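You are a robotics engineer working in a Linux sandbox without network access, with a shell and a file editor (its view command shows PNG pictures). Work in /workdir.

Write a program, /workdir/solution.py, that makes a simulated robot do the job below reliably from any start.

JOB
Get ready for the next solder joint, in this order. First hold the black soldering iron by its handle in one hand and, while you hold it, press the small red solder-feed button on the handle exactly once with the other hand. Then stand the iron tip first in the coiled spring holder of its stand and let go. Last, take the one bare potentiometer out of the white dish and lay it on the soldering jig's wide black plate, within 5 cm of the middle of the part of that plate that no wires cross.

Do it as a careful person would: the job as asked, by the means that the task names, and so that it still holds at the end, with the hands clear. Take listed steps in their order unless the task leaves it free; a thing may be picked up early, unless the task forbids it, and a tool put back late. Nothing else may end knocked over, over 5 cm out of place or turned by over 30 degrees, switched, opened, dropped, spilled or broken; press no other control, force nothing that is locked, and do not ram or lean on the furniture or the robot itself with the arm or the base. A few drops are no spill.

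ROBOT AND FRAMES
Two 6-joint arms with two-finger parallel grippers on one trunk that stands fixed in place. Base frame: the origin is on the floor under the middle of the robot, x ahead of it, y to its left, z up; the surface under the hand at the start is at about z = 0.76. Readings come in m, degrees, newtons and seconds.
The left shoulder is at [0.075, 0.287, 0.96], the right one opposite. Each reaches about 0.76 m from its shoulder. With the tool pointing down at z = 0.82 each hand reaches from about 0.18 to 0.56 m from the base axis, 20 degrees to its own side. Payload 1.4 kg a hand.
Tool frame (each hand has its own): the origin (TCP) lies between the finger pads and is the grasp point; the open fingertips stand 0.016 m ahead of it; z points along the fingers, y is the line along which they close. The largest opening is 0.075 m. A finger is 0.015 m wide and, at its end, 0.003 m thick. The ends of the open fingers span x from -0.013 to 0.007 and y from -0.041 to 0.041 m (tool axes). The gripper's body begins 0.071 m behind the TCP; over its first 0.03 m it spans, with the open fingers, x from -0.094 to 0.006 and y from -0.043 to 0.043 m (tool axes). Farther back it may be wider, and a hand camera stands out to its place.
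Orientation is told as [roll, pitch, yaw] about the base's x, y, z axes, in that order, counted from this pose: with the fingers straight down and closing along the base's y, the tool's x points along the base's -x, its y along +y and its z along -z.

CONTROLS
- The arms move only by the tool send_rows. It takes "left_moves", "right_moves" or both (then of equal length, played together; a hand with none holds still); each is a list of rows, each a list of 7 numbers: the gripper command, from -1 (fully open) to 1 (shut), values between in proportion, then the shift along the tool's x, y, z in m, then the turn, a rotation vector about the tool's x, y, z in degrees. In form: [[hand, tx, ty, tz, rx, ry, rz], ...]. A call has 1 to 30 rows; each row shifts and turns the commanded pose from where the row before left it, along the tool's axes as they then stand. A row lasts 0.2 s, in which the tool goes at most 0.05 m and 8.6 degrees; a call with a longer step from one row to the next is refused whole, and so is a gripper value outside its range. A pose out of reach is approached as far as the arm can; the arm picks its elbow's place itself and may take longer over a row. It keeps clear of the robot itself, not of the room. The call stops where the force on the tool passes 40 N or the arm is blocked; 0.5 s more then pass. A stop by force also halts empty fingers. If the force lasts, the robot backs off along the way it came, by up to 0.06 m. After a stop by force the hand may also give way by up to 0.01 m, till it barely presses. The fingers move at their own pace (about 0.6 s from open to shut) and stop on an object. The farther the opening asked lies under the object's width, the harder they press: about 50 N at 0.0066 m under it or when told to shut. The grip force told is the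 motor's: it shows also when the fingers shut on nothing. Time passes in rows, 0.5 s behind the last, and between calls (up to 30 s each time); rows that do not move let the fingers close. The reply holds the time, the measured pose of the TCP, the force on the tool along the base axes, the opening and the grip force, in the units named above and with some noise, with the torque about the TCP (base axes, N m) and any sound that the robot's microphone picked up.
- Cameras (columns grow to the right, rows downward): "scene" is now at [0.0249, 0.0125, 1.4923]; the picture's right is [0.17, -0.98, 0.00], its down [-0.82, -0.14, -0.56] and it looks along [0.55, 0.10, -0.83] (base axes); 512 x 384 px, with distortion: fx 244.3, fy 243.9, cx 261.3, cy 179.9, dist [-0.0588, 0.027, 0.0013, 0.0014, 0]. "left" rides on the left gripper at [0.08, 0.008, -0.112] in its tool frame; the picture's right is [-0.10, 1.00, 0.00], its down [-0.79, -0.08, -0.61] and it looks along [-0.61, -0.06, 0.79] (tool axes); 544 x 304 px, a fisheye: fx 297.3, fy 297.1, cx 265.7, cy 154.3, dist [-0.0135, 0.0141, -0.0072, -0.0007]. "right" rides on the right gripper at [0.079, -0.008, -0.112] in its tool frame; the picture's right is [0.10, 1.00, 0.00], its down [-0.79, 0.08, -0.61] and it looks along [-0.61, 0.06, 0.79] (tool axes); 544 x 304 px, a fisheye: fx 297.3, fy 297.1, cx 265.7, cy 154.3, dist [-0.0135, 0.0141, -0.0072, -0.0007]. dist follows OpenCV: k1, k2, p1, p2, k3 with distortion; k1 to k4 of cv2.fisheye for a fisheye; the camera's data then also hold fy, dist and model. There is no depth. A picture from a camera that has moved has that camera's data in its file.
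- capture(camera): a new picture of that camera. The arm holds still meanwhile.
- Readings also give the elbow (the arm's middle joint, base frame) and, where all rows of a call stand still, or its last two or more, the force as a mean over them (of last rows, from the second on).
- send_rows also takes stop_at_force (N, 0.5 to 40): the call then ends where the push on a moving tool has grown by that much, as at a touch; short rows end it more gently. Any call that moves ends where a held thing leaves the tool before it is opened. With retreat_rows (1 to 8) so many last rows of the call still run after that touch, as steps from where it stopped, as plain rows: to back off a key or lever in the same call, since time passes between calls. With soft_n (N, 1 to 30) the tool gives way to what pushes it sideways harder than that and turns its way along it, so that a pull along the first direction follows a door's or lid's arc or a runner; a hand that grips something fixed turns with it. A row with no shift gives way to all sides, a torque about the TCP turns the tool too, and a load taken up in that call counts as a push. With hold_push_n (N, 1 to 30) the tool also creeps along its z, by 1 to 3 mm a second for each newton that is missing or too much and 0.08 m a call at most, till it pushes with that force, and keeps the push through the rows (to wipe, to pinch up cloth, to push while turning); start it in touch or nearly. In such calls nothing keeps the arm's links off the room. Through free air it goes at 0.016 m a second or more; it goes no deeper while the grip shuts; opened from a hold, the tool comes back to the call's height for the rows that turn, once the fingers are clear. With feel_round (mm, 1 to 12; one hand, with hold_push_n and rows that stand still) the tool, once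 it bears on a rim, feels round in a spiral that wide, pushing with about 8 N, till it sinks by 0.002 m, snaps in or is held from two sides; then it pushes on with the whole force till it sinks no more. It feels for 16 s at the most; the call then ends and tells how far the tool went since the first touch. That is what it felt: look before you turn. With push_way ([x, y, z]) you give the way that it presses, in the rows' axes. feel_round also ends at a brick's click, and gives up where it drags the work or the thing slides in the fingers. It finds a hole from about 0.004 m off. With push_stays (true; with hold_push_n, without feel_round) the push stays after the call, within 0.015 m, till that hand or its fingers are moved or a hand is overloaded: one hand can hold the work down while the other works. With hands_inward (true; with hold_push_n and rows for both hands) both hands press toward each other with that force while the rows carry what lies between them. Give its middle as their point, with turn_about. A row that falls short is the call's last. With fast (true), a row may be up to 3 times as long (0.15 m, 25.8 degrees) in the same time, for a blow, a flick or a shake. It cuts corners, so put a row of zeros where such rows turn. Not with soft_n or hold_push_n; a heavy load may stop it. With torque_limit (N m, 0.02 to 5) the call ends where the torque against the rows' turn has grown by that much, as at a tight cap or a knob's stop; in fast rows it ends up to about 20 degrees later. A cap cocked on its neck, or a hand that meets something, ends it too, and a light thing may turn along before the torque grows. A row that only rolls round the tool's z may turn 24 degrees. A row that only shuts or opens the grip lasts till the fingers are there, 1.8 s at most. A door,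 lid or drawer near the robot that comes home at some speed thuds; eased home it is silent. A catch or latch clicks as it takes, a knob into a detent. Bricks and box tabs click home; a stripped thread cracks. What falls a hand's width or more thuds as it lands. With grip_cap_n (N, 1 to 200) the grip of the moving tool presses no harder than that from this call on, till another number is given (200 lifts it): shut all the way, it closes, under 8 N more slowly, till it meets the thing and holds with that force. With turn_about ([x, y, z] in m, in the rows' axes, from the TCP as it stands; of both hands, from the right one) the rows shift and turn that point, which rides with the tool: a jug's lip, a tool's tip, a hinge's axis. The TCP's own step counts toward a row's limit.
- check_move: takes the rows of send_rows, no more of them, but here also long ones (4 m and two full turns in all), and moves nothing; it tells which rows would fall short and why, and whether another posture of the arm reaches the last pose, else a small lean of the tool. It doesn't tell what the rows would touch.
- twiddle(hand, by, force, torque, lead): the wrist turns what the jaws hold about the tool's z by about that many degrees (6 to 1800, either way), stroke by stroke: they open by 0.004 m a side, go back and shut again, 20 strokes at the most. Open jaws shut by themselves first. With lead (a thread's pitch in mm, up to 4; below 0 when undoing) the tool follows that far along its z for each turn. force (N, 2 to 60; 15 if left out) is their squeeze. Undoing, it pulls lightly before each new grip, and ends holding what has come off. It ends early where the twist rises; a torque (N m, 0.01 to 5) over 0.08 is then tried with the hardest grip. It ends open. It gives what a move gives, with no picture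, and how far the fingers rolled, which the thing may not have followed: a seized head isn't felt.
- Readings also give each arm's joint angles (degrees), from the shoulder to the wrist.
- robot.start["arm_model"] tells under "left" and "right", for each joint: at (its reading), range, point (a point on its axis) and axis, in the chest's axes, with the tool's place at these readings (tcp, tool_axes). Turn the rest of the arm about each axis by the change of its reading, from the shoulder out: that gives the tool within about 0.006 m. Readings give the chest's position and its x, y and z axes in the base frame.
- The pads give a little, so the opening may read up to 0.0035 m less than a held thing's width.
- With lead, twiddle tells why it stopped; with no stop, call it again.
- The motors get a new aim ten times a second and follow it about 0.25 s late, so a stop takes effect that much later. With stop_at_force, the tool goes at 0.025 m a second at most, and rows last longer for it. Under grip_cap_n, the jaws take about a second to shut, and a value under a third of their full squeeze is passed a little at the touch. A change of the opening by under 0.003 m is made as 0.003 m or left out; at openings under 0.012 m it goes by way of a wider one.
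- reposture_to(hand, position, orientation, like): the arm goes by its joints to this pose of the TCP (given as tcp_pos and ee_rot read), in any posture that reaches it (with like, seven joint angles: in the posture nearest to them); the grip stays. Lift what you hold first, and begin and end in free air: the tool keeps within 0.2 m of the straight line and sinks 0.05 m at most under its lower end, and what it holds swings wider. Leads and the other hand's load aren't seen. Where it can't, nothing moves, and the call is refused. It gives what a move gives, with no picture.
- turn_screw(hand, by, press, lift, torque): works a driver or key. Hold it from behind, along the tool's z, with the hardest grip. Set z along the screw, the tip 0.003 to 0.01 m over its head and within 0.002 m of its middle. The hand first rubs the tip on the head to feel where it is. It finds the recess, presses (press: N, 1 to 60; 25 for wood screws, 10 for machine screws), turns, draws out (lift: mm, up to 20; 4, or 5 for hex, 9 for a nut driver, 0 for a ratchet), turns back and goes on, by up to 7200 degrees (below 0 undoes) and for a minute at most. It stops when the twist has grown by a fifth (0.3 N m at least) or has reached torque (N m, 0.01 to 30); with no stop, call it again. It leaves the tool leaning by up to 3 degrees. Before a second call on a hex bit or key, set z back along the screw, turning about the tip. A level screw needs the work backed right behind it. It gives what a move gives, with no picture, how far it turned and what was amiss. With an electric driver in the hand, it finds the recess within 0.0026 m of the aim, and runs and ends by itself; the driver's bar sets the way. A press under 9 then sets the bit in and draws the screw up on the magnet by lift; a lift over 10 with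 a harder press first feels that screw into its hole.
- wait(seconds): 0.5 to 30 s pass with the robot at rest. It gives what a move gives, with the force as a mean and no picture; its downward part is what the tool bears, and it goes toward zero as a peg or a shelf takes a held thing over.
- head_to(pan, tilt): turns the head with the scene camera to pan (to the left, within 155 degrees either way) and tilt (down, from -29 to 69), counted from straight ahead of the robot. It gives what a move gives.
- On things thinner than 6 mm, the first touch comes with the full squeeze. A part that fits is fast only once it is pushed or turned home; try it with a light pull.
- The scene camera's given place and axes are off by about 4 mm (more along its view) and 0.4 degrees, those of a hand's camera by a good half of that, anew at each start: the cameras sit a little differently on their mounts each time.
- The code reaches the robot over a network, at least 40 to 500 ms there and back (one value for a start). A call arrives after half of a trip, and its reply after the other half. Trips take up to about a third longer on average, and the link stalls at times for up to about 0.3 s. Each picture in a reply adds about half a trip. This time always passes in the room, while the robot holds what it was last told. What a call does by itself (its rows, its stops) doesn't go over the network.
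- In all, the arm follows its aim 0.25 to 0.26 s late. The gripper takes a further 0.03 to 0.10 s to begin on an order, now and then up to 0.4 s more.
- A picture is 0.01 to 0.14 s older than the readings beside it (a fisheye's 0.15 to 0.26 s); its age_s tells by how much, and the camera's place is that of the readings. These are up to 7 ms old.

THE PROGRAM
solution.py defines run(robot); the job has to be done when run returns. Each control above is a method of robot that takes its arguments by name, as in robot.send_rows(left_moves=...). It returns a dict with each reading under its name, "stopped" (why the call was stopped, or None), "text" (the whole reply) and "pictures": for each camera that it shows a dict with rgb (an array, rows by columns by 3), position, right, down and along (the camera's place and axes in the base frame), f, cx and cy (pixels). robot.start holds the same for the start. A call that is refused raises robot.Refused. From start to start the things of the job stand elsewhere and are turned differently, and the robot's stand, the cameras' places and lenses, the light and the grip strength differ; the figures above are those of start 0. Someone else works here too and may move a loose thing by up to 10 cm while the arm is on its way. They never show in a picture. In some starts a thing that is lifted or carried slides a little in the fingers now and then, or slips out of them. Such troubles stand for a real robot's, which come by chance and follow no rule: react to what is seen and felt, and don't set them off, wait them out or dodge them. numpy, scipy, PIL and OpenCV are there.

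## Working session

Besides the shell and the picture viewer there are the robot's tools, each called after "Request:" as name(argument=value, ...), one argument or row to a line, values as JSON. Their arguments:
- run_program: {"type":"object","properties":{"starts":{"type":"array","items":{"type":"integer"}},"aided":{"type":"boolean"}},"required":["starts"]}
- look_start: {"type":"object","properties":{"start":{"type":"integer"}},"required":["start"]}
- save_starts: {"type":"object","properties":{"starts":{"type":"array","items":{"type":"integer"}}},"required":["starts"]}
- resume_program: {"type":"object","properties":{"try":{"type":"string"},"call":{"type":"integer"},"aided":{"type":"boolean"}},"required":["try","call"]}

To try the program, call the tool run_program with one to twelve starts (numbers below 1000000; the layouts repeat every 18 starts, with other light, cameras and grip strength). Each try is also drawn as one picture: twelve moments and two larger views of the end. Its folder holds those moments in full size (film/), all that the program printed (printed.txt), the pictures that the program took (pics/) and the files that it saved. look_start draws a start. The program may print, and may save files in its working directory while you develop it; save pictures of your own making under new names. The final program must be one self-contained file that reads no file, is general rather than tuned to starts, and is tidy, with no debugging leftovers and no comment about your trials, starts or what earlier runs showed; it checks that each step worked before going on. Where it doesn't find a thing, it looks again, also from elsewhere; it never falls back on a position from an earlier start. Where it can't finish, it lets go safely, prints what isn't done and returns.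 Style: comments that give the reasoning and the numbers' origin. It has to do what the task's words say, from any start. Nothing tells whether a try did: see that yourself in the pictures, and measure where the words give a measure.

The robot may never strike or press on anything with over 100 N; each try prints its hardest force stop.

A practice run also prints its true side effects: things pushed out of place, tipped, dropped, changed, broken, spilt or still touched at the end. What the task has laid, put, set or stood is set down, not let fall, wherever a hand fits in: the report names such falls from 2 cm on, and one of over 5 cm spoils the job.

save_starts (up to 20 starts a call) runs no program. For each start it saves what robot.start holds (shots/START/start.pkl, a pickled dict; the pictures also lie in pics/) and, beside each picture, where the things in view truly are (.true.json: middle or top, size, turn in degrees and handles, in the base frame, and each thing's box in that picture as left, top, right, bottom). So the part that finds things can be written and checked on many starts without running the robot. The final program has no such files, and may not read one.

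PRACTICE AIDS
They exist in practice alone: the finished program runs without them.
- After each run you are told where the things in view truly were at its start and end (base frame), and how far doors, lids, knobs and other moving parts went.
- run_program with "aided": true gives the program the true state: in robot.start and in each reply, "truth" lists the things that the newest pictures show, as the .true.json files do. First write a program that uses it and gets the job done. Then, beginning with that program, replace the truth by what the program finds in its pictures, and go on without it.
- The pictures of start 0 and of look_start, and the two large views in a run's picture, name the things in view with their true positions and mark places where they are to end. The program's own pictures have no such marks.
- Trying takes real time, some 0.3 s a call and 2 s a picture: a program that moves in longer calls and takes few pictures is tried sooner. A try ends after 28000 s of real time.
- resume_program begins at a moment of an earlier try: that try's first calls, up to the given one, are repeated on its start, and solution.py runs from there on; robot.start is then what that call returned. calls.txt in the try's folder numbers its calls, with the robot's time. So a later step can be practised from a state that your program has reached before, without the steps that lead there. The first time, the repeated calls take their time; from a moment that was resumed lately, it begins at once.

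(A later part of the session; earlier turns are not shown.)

```bash
cd /workdir; cat src/d_job.py; cat tmp/wrapper.py; cat v build.sh
```

```text
# --------------------------------------------------------------------------------- job

def survey(rig, find, what):
    """Find something in the head's picture, from other angles too."""
    for pan, tilt in ((0, 55), (-20, 60), (20, 60), (0, 45)):
        rig.head_to(pan, tilt)
        found = find(rig.look())
        if found is not None:
            return found
    raise Trouble(f"the head doesn't see {what}")


def iron_on_bench(picture):
    for button, degrees in find_irons(bench_view(picture, IRON_Z + BUTTON_OVER_AXIS, 0.002)):
        if button[1] < 0.2:    # within the right arm's reach
            return button, degrees
    return None


def mouth_on_bench(picture):
    return find_mouth(bench_view(picture, MOUTH_Z, 0.002))


class CoilWatch:
    """The head's and the left hand's camera, both at rest, watch the iron come into the coil."""

    def __init__(self, rig):
        self.rig, self.mouth = rig, survey(rig, mouth_on_bench, "the coil")

        def post(degrees, distance):
            """The camera looks down at the mouth by 28 degrees. With the fingers 41 degrees off
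            upright, 0.15 above the mouth show between them."""
            axes = tool_axes(-level(degrees), UP, 90 + 41)
            sight = level(degrees) * np.cos(np.radians(28)) - UP * np.sin(np.radians(28))
            return self.mouth - distance * sight - axes @ HAND_CAMERA, axes

        # The wider the angle between the two lines of sight, the better they fix a place.
        pose = easiest([((70 - angle) / 15 + (distance - 0.25) * 15,
                         post(heading(self.mouth) - angle, distance))
                        for angle in (40, 50, 60, 70) for distance in (0.25, 0.3, 0.35, 0.4)],
                       rig.left.strain)
        log("post", pose[0], rig.left.solve(pose))
        rig.left.set_opening(FULL_OPENING)
        rig.swing({rig.left: pose})
        self.empty = [rig.look(rig.left), rig.look()]
        for picture, slack in zip(self.empty, (0.06, 0.012)):
            # Both cameras see the mouth: that takes out the error of each one's direction.
            picture.anchor(self._mouth_in(picture, slack), self.mouth)

    def _mouth_in(self, picture, slack):
        seen = find_mouth(TopView(picture, self.mouth, slack + 0.03, MOUTH_Z, 0.001))
        if seen is None or np.linalg.norm(seen - self.mouth) > slack:
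            raise Trouble("the coil is no longer where it was")
        return seen

    def _again(self, empty):
        """A new picture from the same place, with the corrected axes of the empty one."""
        new, picture = self.rig.look(self.rig.left if empty.fisheye else None), copy.copy(empty)
        picture.rgb = new.rgb
        if empty.fisheye:
            picture.centre = empty.centre + np.median(flow(empty, new), 0)
        return picture

    def held_iron(self, height, left):
        """Where the iron's axis passes the mouth, its lean, and its tip's height over the mouth."""
        sights = []
        for empty, reach in zip(self.empty, (0.04, 0.03)):
            picture = self._again(empty)
            if empty.fisheye and height > 0:
                self._mouth_in(picture, 0.01)
            sights.append(sight_iron(empty, picture, self.mouth, height, reach, left, 0.13))
            height = sights[0][3]
        across, offsets, leans, heights, matches = (np.array(v) for v in zip(*sights))
        offset, lean = (np.r_[np.linalg.solve(across[:, :2], v), 0] for v in (offsets, leans))
        # An iron beyond the mouth looks higher than it is; its middle is what was matched.
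        sight = self.mouth - self.empty[0].place
        beyond = (offset + lean * (height + 0.06)) @ flat(sight) / (flat(sight) @ flat(sight))
        height += beyond * sight[2]
        log("measure", (offset * 1000).round(1), np.degrees(lean).round(1), height, "match", matches.round(2), heights)
        self.rig.debug("measure")
        # An iron matches by 0.7 and more, stray changes by under 0.4.
        if matches.min() < 0.5:
            raise Trouble("the iron isn't seen over the coil")
        return offset, lean, height

    def iron_stands(self, left):
        """Whether the handle rises from the coil, with no hand near it."""
        empty = self.empty[0]
        _, offset, lean, height, match = sight_iron(empty, self._again(empty), self.mouth,
                                                 -COIL_DEPTH, 0.035, left, 0.19)
        log("stands", offset, np.degrees(lean), height, match)
        return match > 0.5 and abs(offset) < 0.03 and height < -0.04


class IronJob:
    """Pick the iron up, press its button and stand it in the coil."""

    # The iron is held behind its button, so that the other hand gets at that. The fingers lean
    # 67 degrees off the tip, the camera on the tip's side: only so can the wrist stand it up.
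    BEHIND, ANGLE = 0.035, 67
    AHEAD, ABOVE = tool_axes(level(0), UP, ANGLE)[[0, 2]]    # the iron's directions in tool axes

    def __init__(self, rig):
        self.rig, self.hand = rig, rig.right
        self.lay = None    # the hand's pose where it took the iron
        self.presses = 0
        self.done = False

    def axes(self, degrees):
        """The hand's axes for a level iron with this heading."""
        return tool_axes(level(degrees), UP, self.ANGLE)

    def holding(self):
        return self.hand.grip > 0.9 and 0.015 < self.hand.gap < 0.032    # handle and hose: 0.025

    def check_hold(self):
        if not self.holding():
            raise Trouble("the iron is not in the hand")

    def attempt(self):
        if not self.holding():
            self.pick()
        if not self.presses:
            self.press()
        self.stand()

    def _seen_below(self, button, degrees, slack):
        """Find the iron again with the hand's camera, near where it should be."""
        view = TopView(self.rig.look(self.hand), button, slack + 0.03, IRON_Z + BUTTON_OVER_AXIS,
                       0.001)
        for place, found in find_irons(view, degrees + np.arange(-60.0, 60.0, 1.0)):
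            if np.linalg.norm(place - button) < slack:
                return place, found
        raise Trouble("the iron is no longer where it was")

    def _button_in_hand(self):
        """The button as the hand's camera sees it: its pixels, and its place in tool axes."""
        hand = self.hand
        picture, above = self.rig.look(hand), hand.axes @ self.ABOVE
        # With the fingertips on the bench the button's top lies 0.006 over the TCP.
        expected = hand.tcp + hand.axes @ (self.BEHIND * self.AHEAD + 0.006 * self.ABOVE)
        mask = red_spot(picture, expected, 90)
        if mask is None:
            raise Trouble("the right hand doesn't see the button")
        ray = picture.ray(pixels_of(mask).mean(0))
        button = picture.place + ray * ((expected - picture.place) @ above) / (ray @ above)
        return mask, (button - hand.tcp) @ hand.axes

    def pick(self):
        rig, hand = self.rig, self.hand
        rig.park(rig.left, hand)
        button, degrees = survey(rig, iron_on_bench, "the iron")
        log("head iron", button, degrees)

        def over(height, ahead=0.0):
            """The pose over the grasp; the jaws turn the iron a little if the wrist can't."""
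            # Handle and feed hose together have their middle 0.003 left of the button.
            tcp = (flat(button) + (ahead - self.BEHIND) * level(degrees)
                   + 0.003 * level(degrees + 90) + UP * (BENCH_Z + 0.018 + height))
            return easiest([(abs(turn) / 2, (tcp, self.axes(degrees + turn)))
                            for turn in range(-20, 21, 4)], hand.strain)

        hand.set_opening(0.055)
        rig.swing({hand: over(0.11, 0.05)})
        button, degrees = self._seen_below(button, degrees, 0.13)
        log("look iron", button, degrees)
        for _ in range(4):
            aim = button
            rig.move(hand, *over(0.045))
            button, degrees = self._seen_below(button, degrees, 0.06)
            log("hover iron", button, degrees)
            if np.linalg.norm(button - aim) < 0.015:
                break
        rig.place(hand, *over(0.035))
        # The hand's true height is up to 0.01 off its reading, so the fingertips feel for the bench.
        rig.touch_down(hand, BENCH_Z - 0.005)
        log("touch", hand.tcp)
        if hand.tcp[2] > BENCH_Z + 0.032:
            raise Trouble("the fingers met something above the bench")
        _, button = self._button_in_hand()
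        log("before grip", button @ self.AHEAD, button[1])
        if abs(button @ self.AHEAD - self.BEHIND) > 0.012 or abs(button[1] - 0.003) > 0.013:
            raise Trouble("the handle is not between the fingers")
        rig.fingers(hand, 0.0)
        log("gap", hand.gap)
        self.check_hold()
        self.lay = hand.tcp, hand.axes
        rig.rise(hand, 0.86)
        self.check_hold()

    def press(self):
        rig, holder, presser = self.rig, self.hand, self.rig.left

        def presser_side(degrees):
            """From the iron's left, 68 degrees off its tip, which is easy for both wrists."""
            return level(degrees + 68)

        def presser_axes(degrees):
            """Shut fingers across the iron, one flank down, the camera toward the tip.

            A fingertip's edge would dig into the button and catch on it; the flat flank doesn't.
            It slopes by 11 degrees, so it is nearly level when the fingers dip by 17.
            """
            side = presser_side(degrees)
            return tool_axes(-side * np.cos(np.radians(17)) - UP * np.sin(np.radians(17)),
                             np.cross(side, UP), 0)

        def strain(option):
            tcp, degrees = option
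            return (holder.strain((tcp, self.axes(degrees)))
                    + presser.strain((tcp + self.BEHIND * level(degrees), presser_axes(degrees))))

        # The iron stays low and near the clear place where it lay, in case it slips, but far
        # enough out for the left wrist to pass the trunk.
        near = np.array([max(self.lay[0][0], 0.35), self.lay[0][1], 0.88])
        tcp, degrees = easiest([(15 * np.hypot(x, y) + abs(degrees - 80) / 30,
                                 (near + [x, y, 0], degrees))
                                for x in (0.0, 0.03) for y in (0.0, 0.04, 0.08, 0.12)
                                for degrees in (70, 80, 90)], strain)
        log("press at", tcp, degrees, strain((tcp, degrees)))
        rig.move(holder, tcp, self.axes(degrees))
        self.check_hold()

        whole, in_hand = self._button_in_hand()
        button = holder.tcp + holder.axes @ in_hand
        side, axes = presser_side(degrees), presser_axes(degrees)
        log("in hand", in_hand, "button", button)

        def aim_again():
            """The left camera gives the line to the button; how far along it is kept as it was."""
            picture = rig.look(presser)
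            mask = red_spot(picture, button, 70)
            if mask is None:
                raise Trouble("the left hand doesn't see the button")
            ray = picture.ray(pixels_of(mask).mean(0))
            return picture.place + ray * (ray @ (button - picture.place)), ray

        presser.set_opening(0.0)
        rig.swing({presser: (button + 0.08 * side + 0.10 * UP - axes @ FINGERTIP, axes)})
        rig.move(presser, button + 0.045 * side + 0.05 * UP - axes @ FINGERTIP, axes)
        button, ray = aim_again()
        log("left sees", button, ray)
        # The right camera looks squarely at the button. The fingertip creeps along the left
        # camera's line till it hides part of the button from there: that gives the missing depth.
        button = button - 0.012 * ray
        for _ in range(10):
            rig.place(presser, button + 0.028 * UP - axes @ FINGERTIP, axes)
            self.check_hold()
            button, ray = aim_again()
            red = redness(cv2.GaussianBlur(rig.look(holder).rgb, (0, 0), 0.8)) > 0.2
            hidden = 1 - red[whole].mean()
            tip = presser.tcp + presser.axes @ FINGERTIP
            log("hover", (tip - button) * 1000, "share", hidden)
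            if hidden < 0.12:
                button = button + 0.01 * ray
                continue
            short = BUTTON_LENGTH * (0.5 - hidden)
            button = button + ray * ((tip - button) @ side - short) / (ray @ side)
            if hidden < 0.88:
                break
        else:
            raise Trouble("the fingertip didn't come over the button")

        # Coming from above takes up the wrist's play, which is 0.017 at the fingers.
        heard = rig.clicks
        rig.move(presser, button + 0.045 * UP - axes @ FLANK, axes, 0.012)
        rig.place(presser, button + 0.024 * UP - axes @ FLANK, axes)
        self.check_hold()
        # The flank touches 0.005 over the button as seen. The wrist gives 5 mm for each newton,
        # so 0.03 more press with 6 N, where 3 N reach the button's stop. It is a single stroke,
        # and slow, since a bounce would be a second press.
        clear = (presser.tcp + presser.axes @ FLANK - button)[2] - 0.005
        stroke = (clear + 0.03) * (0.15 * side - UP)
        log("stroke", button, clear)
        if rig.clicks == heard:
            rig.nudge(presser, axes, [stroke / 17] * 17 + [0 * UP] + [-stroke / 4] * 4
                      + [0.015 * UP] * 2 + [0.02 * (side + 0.5 * UP)] * 3)
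        self.presses = rig.clicks - heard
        log("clicks", self.presses)
        if not self.presses:
            raise Trouble("the button didn't click")
        self._withdraw_left()

    def _withdraw_left(self):
        left = self.rig.left
        if abs(left.joints - self.rig.PARKED).max() > 10:
            self.rig.move(left, left.tcp - 0.04 * left.axes[:, 2] + 0.04 * UP)
            self.rig.park(left)

    def _wait_aside(self):
        """Hold the iron level over the place where it lay, out of the cameras' way to the coil."""
        rig, hand = self.rig, self.hand
        aside = flat(self.lay[0]) + UP * 0.87, self.lay[1]
        if (hand.axes @ self.AHEAD)[2] < -0.5:
            rig.rise(hand, MOUTH_Z + 0.2)    # the tip, 0.15 under the TCP, then clears the coil
            rig.swing({hand: (aside[0] + UP * 0.06, aside[1])})
        rig.move(hand, *aside)

    def stand(self):
        rig, hand = self.rig, self.hand
        self._wait_aside()
        self.check_hold()
        watch = CoilWatch(rig)
        tip = self._button_in_hand()[1] - BUTTON_OVER_AXIS * self.ABOVE + TIP_AHEAD * self.AHEAD

        def tip_over(height, axes):
            return watch.mouth + UP * height - axes @ tip, axes

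        # Fingers that point about 45 degrees to the left leave the head a view of the iron.
        axes = easiest([(abs(degrees - 45) / 20, tool_axes(-UP, -level(degrees), self.ANGLE))
                        for degrees in range(15, 80, 10)],
                       lambda axes: hand.strain(tip_over(-COIL_DEPTH, axes), tip_over(0.04, axes)))
        log("upright", hand.solve(tip_over(0.04, axes)), hand.solve(tip_over(-COIL_DEPTH, axes)))
        # Turn it upright on the way, high enough for the tip to pass over everything.
        goal = tip_over(0.06, axes)[0]
        rig.rise(hand, 0.93)
        rig.swing({hand: (flat(hand.tcp + goal) / 2 + UP * goal[2], axes)})
        self.check_hold()
        rig.move(hand, goal, axes)
        height = 0.04
        rig.move(hand, *tip_over(height, axes), 0.008)

        def left():
            return -hand.axes[:, 1]

        def astray(offset):
            """The feed tube stands out to the left, so the barrel belongs 0.003 off the middle."""
            return offset + 0.003 * flat(left())

        for _ in range(6):
            self.check_hold()
            offset, lean, height = watch.held_iron(height, left())
            if np.linalg.norm(astray(offset)) < 0.004 and np.linalg.norm(lean) < 0.1:
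                break
            # Right the iron about its tip, and bring that over the mouth.
            goal = hand.tcp + hand.axes @ tip - astray(offset) - lean * height + UP * (0.025 - height)
            axes = cv2.Rodrigues(np.cross(lean, UP) * 0.7)[0] @ hand.axes
            rig.place(hand, goal - axes @ tip, axes)
            height = 0.025
        else:
            raise Trouble("the iron's tip didn't come over the coil's mouth")

        # In along the iron's own axis, in two stages. The wrist is too soft for the floor to be
        # felt without levering at the stand, so the cameras tell the depth.
        for depth in (0.03, COIL_DEPTH, COIL_DEPTH, COIL_DEPTH, COIL_DEPTH):
            before = hand.tcp[2]
            rig.glide(hand, hand.tcp - astray(offset) - (UP + lean) * (height + depth), step=0.004,
                      stop_at_force=15)
            self.check_hold()
            offset, lean, height = watch.held_iron(height + hand.tcp[2] - before, left())
            if np.linalg.norm(offset) > MOUTH_RADIUS + 0.006:
                raise Trouble("the iron's tip went beside the coil")
            if height < 0.008 - COIL_DEPTH:
                break
        if height > 0.019 - COIL_DEPTH:
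            raise Trouble("the iron doesn't go down in the coil")
        side = left()
        rig.fingers(hand, FULL_OPENING)
        rig.move(hand, hand.tcp - 0.08 * hand.axes[:, 2], step=0.012)
        rig.park(hand)
        if not watch.iron_stands(side):
            raise Trouble("the iron isn't seen standing in the coil")
        self.done = True

    def back_off(self):
        """After trouble: both hands clear, ready for another attempt."""
        self._withdraw_left()
        if not self.holding():
            self.rig.fingers(self.hand, 0.055)
            self.rig.park(self.hand)

    def give_up(self):
        """Lay the iron back where it lay."""
        if self.holding():
            self._wait_aside()
            self.rig.touch_down(self.hand, self.lay[0][2] - 0.003)
            self.rig.fingers(self.hand, 0.055)
        self.rig.park(self.hand)


class PotJob:
    """Take the potentiometer out of the dish and lay it on the plate."""

    def __init__(self, rig):
        self.rig, self.hand = rig, rig.left
        self.done = False

    def axes(self, place, heights):
        """Fingers down and across the shaft, leaning away from the shoulder as far as need be."""
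        def leaning(degrees):
            return (turned(np.cross(place - [0.06, 0.3, 0], UP), degrees)
                    @ tool_axes(level(90), UP, 90))
        return easiest([(degrees / 8, leaning(degrees)) for degrees in range(0, 41, 5)],
                       lambda axes: self.hand.strain(*[(place + UP * h, axes) for h in heights]))

    def holding(self):
        return self.hand.grip > 0.9 and 0.004 < self.hand.gap < 0.028

    def attempt(self):
        rig, hand = self.rig, self.hand

        def dish_and_pot(picture):
            dish = find_dish(bench_view(picture, DISH_Z + 0.008, 0.003))
            pot = dish and find_pot_in_dish(picture, dish)
            return None if pot is None else (dish, pot)

        rig.park(hand, rig.right)
        dish, pot = survey(rig, dish_and_pot, "the potentiometer in its dish")
        goal = survey(rig, find_plate, "the jig's plate")
        log("head", dish, pot, goal)

        axes = self.axes(pot, (0.0, 0.09))
        hand.set_opening(0.06)
        rig.swing({hand: (pot + UP * 0.09 + 0.015 * level(90), axes)})
        picture = rig.look(hand)
        dish = find_dish(TopView(picture, dish[0], 0.2, DISH_Z + 0.008, 0.003))
        pot = dish and find_pot_in_dish(picture, dish)
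        log("look", dish, pot)
        if pot is None:
            raise Trouble("the left hand doesn't see the potentiometer in its dish")
        axes = self.axes(pot, (0.0, 0.04))
        hand.set_opening(0.045)
        rig.move(hand, pot + UP * 0.035, axes)
        near = [p for p, _ in find_specks(TopView(rig.look(hand), pot, 0.05, POT_Z, 0.001)) if np.linalg.norm(p - pot) < 0.025]
        log("hover", near)
        if not near:
            raise Trouble("the potentiometer is no longer where it was")
        pot = near[0]
        hand.set_opening(0.036)
        rig.place(hand, pot + UP * 0.03, axes)
        rig.touch_down(hand, DISH_Z - 0.003)
        log("touch", hand.tcp)
        rig.look(hand)
        log("touched")
        rig.fingers(hand, 0.0)
        log("gap", hand.gap)
        if not self.holding():
            raise Trouble("the fingers missed the potentiometer")
        rig.rise(hand, hand.tcp[2] + 0.045)
        rig.look(hand)
        log("lifted", hand.gap)
        rig.move(hand, flat(goal) + UP * hand.tcp[2], self.axes(goal, (0.015, 0.05)))
        rig.look(hand)
        log("over plate", hand.tcp, hand.gap)
        if not self.holding():
            raise Trouble("the potentiometer is no longer in the hand")
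        rig.touch_down(hand, PLATE_Z - 0.003)
        log("plate touch", hand.tcp, hand.gap)
        rig.fingers(hand, 0.035)
        rig.rise(hand, hand.tcp[2] + 0.05)
        rig.look(hand)
        log("released")
        rig.park(hand)
        rig.look()
        log("end")
        self.done = True

    def back_off(self):
        if not self.holding():
            self.rig.fingers(self.hand, 0.036)
            self.rig.park(self.hand)

    def give_up(self):
        self.back_off()


def run(robot):
    rig = Rig(robot)
    for job in (IronJob(rig), PotJob(rig)):
        for _ in range(4):
            try:
                job.attempt()
                break
            except Trouble as trouble:
                print("TROUBLE", trouble)
                job.back_off()
        else:
            job.give_up()
            print("GAVE UP")
# dev wrapper: runs job.py with logging
import sys, pickle, traceback; sys.path.insert(0,'/workdir')
import numpy as np, job
np.set_printoptions(precision=4,suppress=True,linewidth=200)
class Spy:
    def __init__(s,robot): s._r=robot; s.start=robot.start; s.Refused=robot.Refused; s.last=robot.start; s.log=[]; s.truth=None; s.n=0; s.out=open('dev.txt','w'); s.npic=0
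    def __getattr__(s,name):
        def call(**kw):
            r=getattr(s._r,name)(**kw); s.n+=1
            if name=='capture':
                c=kw['camera']; s.truth=r.get('truth')
                s.log.append(dict(cam=c,pic=r['pictures'][c],read={k:v for k,v in s.last.items() if k not in('pictures','arm_model','truth','text')},truth=s.truth,call=s.n,tag=''))
            else:
                s.last=r
                x=[l for l in r['text'].split('\n') if 'heard' in l]
                if x or r['stopped']: s.say('  *',r['stopped'] or '',x)
            return r
        return call
    def say(s,*a):
        print(f'[c{s.n} p{len(s.log)-1} t{s.last["clock"]}]',*[f'{v:.4g}' if isinstance(v,float) else v for v in a],file=s.out,flush=True)
        if s.log and not s.log[-1]['tag']: s.log[-1]['tag']=str(a[0])
def run(robot):
    spy=Spy(robot); job.log=spy.say; job.print=spy.say
    def debug(rig,tag,*a):
        T={t['name']:t for t in reversed(spy.truth or [])}
        if 'soldering iron' in T and 'solder feed button' in T and 'spring holder' in T and tag=='measure':
            i,u=T['soldering iron'],T['solder feed button']; n=-job.unit(u['axis']); B=np.array(u['centre'])-0.011*n; t=B-np.array(i['handles'][0]); t=job.unit(t-n*(t@n))
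            M=np.array(T['spring holder']['top'])+[0.002,0.001,0.065]; tip=B+0.114*t
            spy.say('   true ',((B+t*(M[2]-B[2])/t[2])-M)*1000,np.degrees(job.flat(t/t[2])),tip[2]-M[2])
    job.Rig.debug=debug
    try: job.run(spy)
    except Exception: spy.say(traceback.format_exc()); print('CRASH')
    finally: pickle.dump(spy.log,open('log.pkl','wb'))
#!/bin/sh
# view dev logs: ./v RUN [grep pattern]
for d in /workdir/runs/$(printf %03d $1)_start*; do echo "== $d"; sed 's/stopped in row.*was asked.*got/force stop/' $d/dev.txt | grep -E "${2:-.}"; done
#!/bin/sh
cd /workdir; cat src/[a-z]_*.py > job.py
```

```bash
cd /workdir; cat src/b_vision.py
```

```text
# ------------------------------------------------------------------------------ vision
# Light and exposure vary, so brightness is only compared by ratios (differences of logs).

def shade(rgb):
    """Log brightness. Green parts black things best from the green mat."""
    return np.log(rgb[..., 1] + 6)


def redness(rgb):
    """About 0 for grey, 0.2 for brass or cardboard, 0.4 and more for the button."""
    red, other = rgb[..., 0], np.maximum(rgb[..., 1], rgb[..., 2])
    return np.maximum(red - other, 0) / (red + other + 12)


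def greenness(rgb):
    """About 0 for grey, 0.3 and more for the mat."""
    return (rgb[..., 1] - rgb[..., 0]) / (rgb[..., 1] + rgb[..., 0] + 12)


class TopView:
    """A picture redrawn from above on a level plane, where shapes have their true sizes."""

    def __init__(self, picture, middle, half, z, step):
        self.step = step
        nx, ny = (np.broadcast_to(half, 2) / step).astype(int)
        x, y = np.mgrid[-nx:nx + 1, -ny:ny + 1] * step
        self.points = np.stack([x + middle[0], y + middle[1], np.full(x.shape, z)], -1)
        self.picture = picture
        self.rgb, free = picture.sample(self.points)
        self.seen = (free > 0.99).astype(np.float32)

    def stencil(self, half, degrees=0.0):
        """Coordinates along and across a heading, from which to cut shapes."""
        n = int(half / self.step) + 1
        x, y = np.mgrid[-n:n + 1, -n:n + 1] * self.step
        c, s, _ = level(degrees)
        return c * x + s * y, c * y - s * x

    def mean(self, image, shape):
        """The image's mean over the shape put at each point; NaN if mostly unseen."""
        kernel = shape.astype(np.float32) / shape.sum()
        total, part = (cv2.filter2D(a.astype(np.float32), -1, kernel,
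                                    borderType=cv2.BORDER_CONSTANT)
                       for a in (image * self.seen, self.seen))
        return np.where(part > 0.3, total / np.maximum(part, 0.3), np.nan)

    def ring(self, image, inner, outer, sectors=8):
        """The means over the sectors of a ring round each point."""
        u, v = self.stencil(outer)
        sector = (np.arctan2(v, u) / (2 * np.pi) * sectors + 0.5) % sectors // 1
        band = within(np.hypot(u, v), inner, outer)
        return np.array([self.mean(image, band & (sector == i)) for i in range(sectors)])

    def disc(self, image, radius):
        return self.mean(image, np.hypot(*self.stencil(radius)) <= radius)

    def middle(self, weight):
        return np.average(self.points.reshape(-1, 3), 0, weight.ravel() + 1e-12)

    def peaks(self, score, least, apart=0.03):
        """The indices of the score's local peaks over `least`, best first."""
        score = np.nan_to_num(score, nan=-9.0).astype(np.float32)
        size = 2 * int(apart / self.step) + 1
        top = (score == cv2.dilate(score, np.ones((size, size)))) & (score > least)
        return sorted(map(tuple, np.argwhere(top)), key=lambda index: -score[index])


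def within(values, low, high):
    return (values >= low) & (values <= high)


def bench_view(picture, z, step):
    """All of the bench that an arm can reach."""
    return TopView(picture, (0.47, 0.0), (0.33, 0.56), z, step)


def iron_fit(picture, button, degrees):
    """How well an iron with this button fits each heading; about 1 at best.

    The handle is black from 0.085 behind the button to 0.018 before it and 0.019 wide, and
    the feed hose adds 0.007 on its left. A bright band and a brass nut lie 0.02 to 0.05 ahead.
    """
    ahead = np.array([level(d) for d in degrees])[:, None, None]
    left = np.cross(UP, ahead)

    def strip(along, across, measure=shade):
        points = (button - UP * BUTTON_OVER_AXIS + ahead * np.array(along)[:, None, None]
                  + left * np.array(across)[:, None])
        rgb, free = picture.sample(points.reshape(len(degrees), -1, 3))
        return np.where(free > 0.99, measure(rgb), np.nan).reshape(points.shape[:-1]).mean(-1)

    def vote(step):
        # The mat is 0.5 brighter than the handle; white paper counts no more than that.
        return np.nan_to_num(np.clip(step / 0.5, -1, 1), nan=0.2).mean(-1)

    handle = np.r_[-0.085:-0.012:0.004, 0.012:0.018:0.003]
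    black = strip(handle, [-0.0075, -0.005, -0.002, 0.002, 0.005])
    beside_button = np.fmin(black[:, -3], black[:, -1])[:, None]
    return (-0.5 * vote(np.maximum(strip(handle, [0.0], greenness) - 0.12, 0) * 3)
            + 0.4 * vote(strip(handle, [-0.012, -0.014]) - black)
            + 0.2 * vote(strip(handle, [0.020, 0.023]) - black)
            + 0.3 * vote(0.5 - 1.5 * abs(black - beside_button))
            + 0.2 * vote(strip([0.023, 0.025, 0.040, 0.044, 0.048], [-0.002, 0.002]) - beside_button))


def find_irons(view, degrees=np.arange(0.0, 360.0, 1.5)):
    """Red spots on black handles in a view at the button's height: (place, heading), best first."""
    red = redness(view.rgb)
    spot = view.disc(red, 0.004) - np.sort(np.nan_to_num(view.ring(red, 0.011, 0.016)), 0)[-3]
    found = []
    for i, j in view.peaks(spot, 0.07, apart=0.012)[:60]:
        n = int(0.011 / view.step)
        near = np.s_[max(i - n, 0):i + n + 1, max(j - n, 0):j + n + 1]
        weight = np.clip(red[near] - red[near].max() / 2, 0, 0.08) * view.seen[near] + 1e-9
        place = np.average(view.points[near].reshape(-1, 3), 0, weight.ravel())
        fit = iron_fit(view.picture, place, degrees)
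        best = degrees[np.argmax(fit)]
        # The fit's top is a few degrees wide: take its middle.
        off = (degrees - best + 180) % 360 - 180
        weight = np.clip(fit - fit.max() + 0.06, 0, None) * (abs(off) < 15)
        found.append((fit.max() + min(spot[i, j], 0.3), place, best + np.average(off, 0, weight)))
    return [(place, degrees) for score, place, degrees in sorted(found, key=lambda f: -f[0])
            if score > 0.9]


def find_mouth(view):
    """The coil's mouth in a view at its height: a very black disc with a lighter rim; or None."""
    brightness = shade(view.rgb)
    rim = np.sort(view.ring(brightness, 0.014, 0.020), 0)[:3].mean(0)
    core = view.disc(brightness, 0.009)
    # It lies 1.8 and more under its rim and 2.7 under the paper; a spool's hole under 1.5.
    black = core < np.percentile(brightness[view.seen > 0], 97) - 1.9
    for index in view.peaks(np.where(black, rim - core, np.nan), 1.2)[:1]:
        near = np.linalg.norm(view.points - view.points[index], axis=-1) < 0.016
        weight = np.clip((rim[index] + core[index]) / 2 - brightness, 0, 0.4) * near
        return view.middle(weight)
    return None


def find_dish(view):
    """The weighing dish: a pale, even floor in a rim of 0.148 by 0.105. (middle, heading) or None."""
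    brightness = shade(view.rgb)
    slope = [cv2.Sobel(brightness, -1, *order) / 8 for order in ((0, 1), (1, 0))]
    # White on beige, the rim changes by only 0.04 a step: no edge counts for more.
    rough = np.minimum(np.hypot(*slope) / 0.04, 1)
    pale = brightness - np.percentile(brightness, 95)
    headings, scores = np.arange(0, 180, 7.5), []
    for degrees in headings:
        u, v = view.stencil(0.1, degrees)
        c, s, _ = level(degrees)
        along, across = (np.minimum(abs(a * slope[0] + b * slope[1]) / 0.04, 1)
                         for a, b in ((c, s), (-s, c)))
        sides = [view.mean(along, (abs(u - end) < 0.006) & (abs(v) < 0.04))
                 for end in (-0.071, 0.071)]
        sides += [view.mean(across, (abs(v - end) < 0.006) & (abs(u) < 0.06))
                  for end in (-0.05, 0.05)]
        floor = (abs(u) < 0.056) & (abs(v) < 0.034)
        score = np.min(sides, 0) - view.mean(rough, floor)
        scores.append(np.where(view.mean(pale, floor) > -0.35, score, -1))
    scores = np.nan_to_num(scores, nan=-1)
    # The rim of a real dish scores 0.4 and more.
    for index in view.peaks(scores.max(0), 0.25)[:1]:
        return view.points[index], headings[scores.argmax(0)[index]]
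    return None


def find_specks(view):
    """Things of a potentiometer's size on even, pale ground: their middles, best first."""
    brightness = cv2.GaussianBlur(shade(view.rgb), (0, 0), 0.0008 / view.step)
    slope = np.hypot(*np.gradient(brightness)) / view.step
    edges = np.clip((slope - 15) / 45, 0, 1) * cv2.erode(view.seen, np.ones((5, 5)))
    round_about = np.nan_to_num(view.ring(edges, 0.017, 0.023))
    score = view.disc(edges, 0.011) - np.sort(round_about, 0)[-4:].mean(0)
    found = []
    for index in view.peaks(score, 0.08, 0.015):
        near = np.linalg.norm(view.points - view.points[index], axis=-1) < 0.016
        found.append((view.middle(edges * near), score[index]))
    return found


def find_pot_in_dish(picture, dish):
    """The speck that lies on the dish's floor, or None."""
    middle, degrees = dish
    for place, score in find_specks(TopView(picture, middle, 0.11, POT_Z, 0.001)):
        off = flat(place - middle)
        if abs(off @ level(degrees)) < 0.06 and abs(off @ level(degrees + 90)) < 0.038 and score > 0.2:
            return place
    return None


def find_plate(picture):
    """The middle of the wire-free part of the jig's plate, or None.

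    The plate is black, 0.088 by 0.186, with the jig's amber strip beside one long edge.
    """
    view = bench_view(picture, PLATE_Z, 0.004)
    brightness = shade(view.rgb)
    dark = (brightness < np.percentile(brightness, 95) - 0.55) & (greenness(view.rgb) < 0.15)
    amber = np.clip((view.rgb[..., 0] - view.rgb[..., 2]) / (view.rgb.sum(-1) + 18) / 0.2, 0, 1)
    headings, scores = np.arange(0, 360, 7.5), []
    for degrees in headings:
        u, v = view.stencil(0.15, degrees)
        long, wide = abs(u) < 0.09, abs(v) < 0.044
        scores.append(view.mean(dark, long & wide)
                      - 0.5 * view.mean(dark, long & within(abs(v), 0.048, 0.06))
                      - 0.3 * view.mean(dark, wide & within(abs(u), 0.097, 0.11))
                      + 0.7 * view.mean(amber, long & within(v, 0.072, 0.105)))
    scores = np.nan_to_num(scores, nan=-1)
    # The jig scores about 1.4, other black things without a red or amber neighbour under 1.
    for index in view.peaks(scores.max(0), 1.1):
        middle, ahead = view.points[index], level(headings[scores.argmax(0)[index]])
        along, across = np.arange(-0.093, 0.094, 0.002), np.arange(-0.036, 0.037, 0.003)
        face = middle + along[:, None, None] * ahead + across[:, None] * np.cross(UP, ahead)
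        red = redness(picture.sample(face)[0]).mean(1)
        ends = np.r_[along[0], along[red > np.percentile(red, 30) + 0.04], along[-1]]
        longest = np.argmax(np.diff(ends))
        if np.diff(ends)[longest] > 0.085:
            return middle + ahead * ends[longest:longest + 2].mean()
    return None


def flow(before, after):
    """By which pixels the room's corners have shifted between two pictures of a hand's camera."""
    # Local contrast alone is compared, since the exposure may have changed.
    a, b = (np.uint8(np.clip(128 + 150 * (cv2.GaussianBlur(x, (0, 0), 1.2)
                                          - cv2.GaussianBlur(x, (0, 0), 8)), 0, 255))
            for x in (shade(before.rgb + 15), shade(after.rgb + 15)))
    room = cv2.erode(np.uint8(before.free), np.ones((21, 21)))
    corners = cv2.goodFeaturesToTrack(a, 60, 0.02, 15, mask=room, blockSize=7)
    if corners is None:
        return np.zeros((1, 2))
    return (cv2.calcOpticalFlowPyrLK(a, b, corners, None)[0] - corners)[:, 0]


def red_spot(picture, expected, slack):
    """The red blob on a black handle nearest to where the button is expected, as a mask; or None."""
    rgb = cv2.GaussianBlur(picture.rgb, (0, 0), 0.8)
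    # The wires are red too, but thin: the opening takes them out.
    red = ((redness(rgb) > 0.24) & (rgb[..., 1] < 1.35 * rgb[..., 2] + 6)).astype(np.uint8)
    red = cv2.morphologyEx(red, cv2.MORPH_OPEN, np.ones((3, 3)))
    count, labels, stats, middles = cv2.connectedComponentsWithStats(red)
    off = np.linalg.norm(middles - picture.pixel(expected), axis=1)
    blobs = [k for k in range(1, count) if stats[k, cv2.CC_STAT_AREA] >= 25 and off[k] < slack]
    return labels == min(blobs, key=lambda k: off[k]) if blobs else None


def pixels_of(mask):
    return np.argwhere(mask)[:, ::-1].astype(float)


# The iron's front, as rods: from and to (m ahead of the button), radius, and how far each
# end lies to the left. They are the handle, nut, barrel, tip, hose and the solder's feed tube.
IRON_RODS = [(-0.08, 0.036, 0.0095, 0, 0), (0.036, 0.050, 0.006, 0, 0),
             (0.050, 0.100, 0.0027, 0, 0), (0.100, 0.113, 0.001, 0, 0),
             (-0.08, 0.052, 0.003, 0.013, 0.013), (0.052, 0.104, 0.0015, 0.013, 0.003)]


def what_changed(empty, picture, plane):
    """On a grid of points: 1 where something has come into view, -1 where not, 0 if unknown."""
    (then, free), (now, _) = empty.sample(plane), picture.sample(plane)
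    then, now = (cv2.GaussianBlur(np.log(rgb + 15), (0, 0), 0.8) for rgb in (then, now))
    # Exposure and the hand's soft shadow change whole rows alike.
    gain = np.median(now - then, axis=1, keepdims=True).astype(np.float32)
    then += cv2.blur(gain, (1, 61)).reshape(-1, 1, 3)
    # A hand's camera may have crept by a pixel, the head's has not.
    slack = np.ones((3, 3) if picture.fisheye else (1, 1))
    change = np.maximum(now - cv2.dilate(then, slack), cv2.erode(then, slack) - now).max(-1)
    change = np.clip((change - 0.14) / 0.08, -1, 1)    # grain stays under 0.08
    # Before black things the black handle changes nothing.
    black = then.max(-1) < np.log(np.percentile(empty.rgb, 95) / 5 + 15)
    return np.where(black & (change < 0), 0.2 * change, change) * (free > 0.99)


def sight_iron(empty, picture, mouth, tip_height, reach, left, length):
    """The upright iron as one camera sees it over the coil.

    The iron is what has changed since the picture `empty`. Both are redrawn on the upright
    plane through the mouth that faces the camera, and the iron's outline is laid on the change,
    with its tip within `reach` of `tip_height`. Returns the plane's level axis, the iron's offset
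    along it at the mouth's height, its lean (m for each m of height), the tip's height over the
    mouth, and how well it matched (1 at best, 0 with no iron).
    """
    step, leans = 0.001, np.arange(-0.36, 0.361, 0.015)
    sight = mouth - picture.place
    across, away = unit(np.cross(sight, UP)), unit(flat(sight))
    steep = -sight[2] / np.linalg.norm(flat(sight))
    # Seen from above, the holding fingers hide more of the iron's length.
    up, side = np.mgrid[-0.012:length - 0.025 * steep:step, -0.03:0.0301:step]
    rods = np.full(up.shape, np.inf)
    for start, end, radius, left_start, left_end in IRON_RODS:
        for s in np.linspace(0, 1, 80):
            off = left * (left_start + s * (left_end - left_start))
            height = TIP_AHEAD - (start + s * (end - start)) + off @ away * steep
            rods = np.minimum(rods, np.hypot(side - off @ across, (up - height) / steep) - radius)
    # Blur widens the change by about a pixel. A band round the outline has to be unchanged.
    edge = 1.1 * np.linalg.norm(sight) / picture.focal[0]
    outline = np.float32(np.clip((edge - rods) / 0.001, -1, 1) * (rods < edge + 0.006))

    height, side = np.mgrid[tip_height - reach - 0.012:tip_height + reach + length:step,
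                            -0.12:0.1201:step]
    change = what_changed(empty, picture, mouth + height[..., None] * UP + side[..., None] * across)
    change = np.float32(change * (height > (MOUTH_RADIUS + 0.003) * steep))    # not the coil
    scores = []
    for lean in leans:
        shear = np.float32([[1, -lean, -lean * height[0, 0] / step - 40], [0, 1, 0]])
        upright = cv2.warpAffine(change, shear, (161, len(change)))
        agreed, known = (cv2.matchTemplate(a, b, cv2.TM_CCORR)[:int(2 * reach / step)]
                         for a, b in ((upright, outline), (abs(upright), abs(outline))))
        scores.append(agreed / (known + 0.05 * abs(outline).sum()))
    scores = np.array(scores)
    top = np.clip(scores - scores.max() + 0.03, 0, None)
    lean, rise, offset = (np.average(grid, weights=top) for grid in np.indices(scores.shape))
    sight_iron.debug = (change, outline, height, scores)
    return (across, offset * step - 0.05, np.interp(lean, np.arange(len(leans)), leans),
            tip_height - reach + rise * step, scores.max())
```

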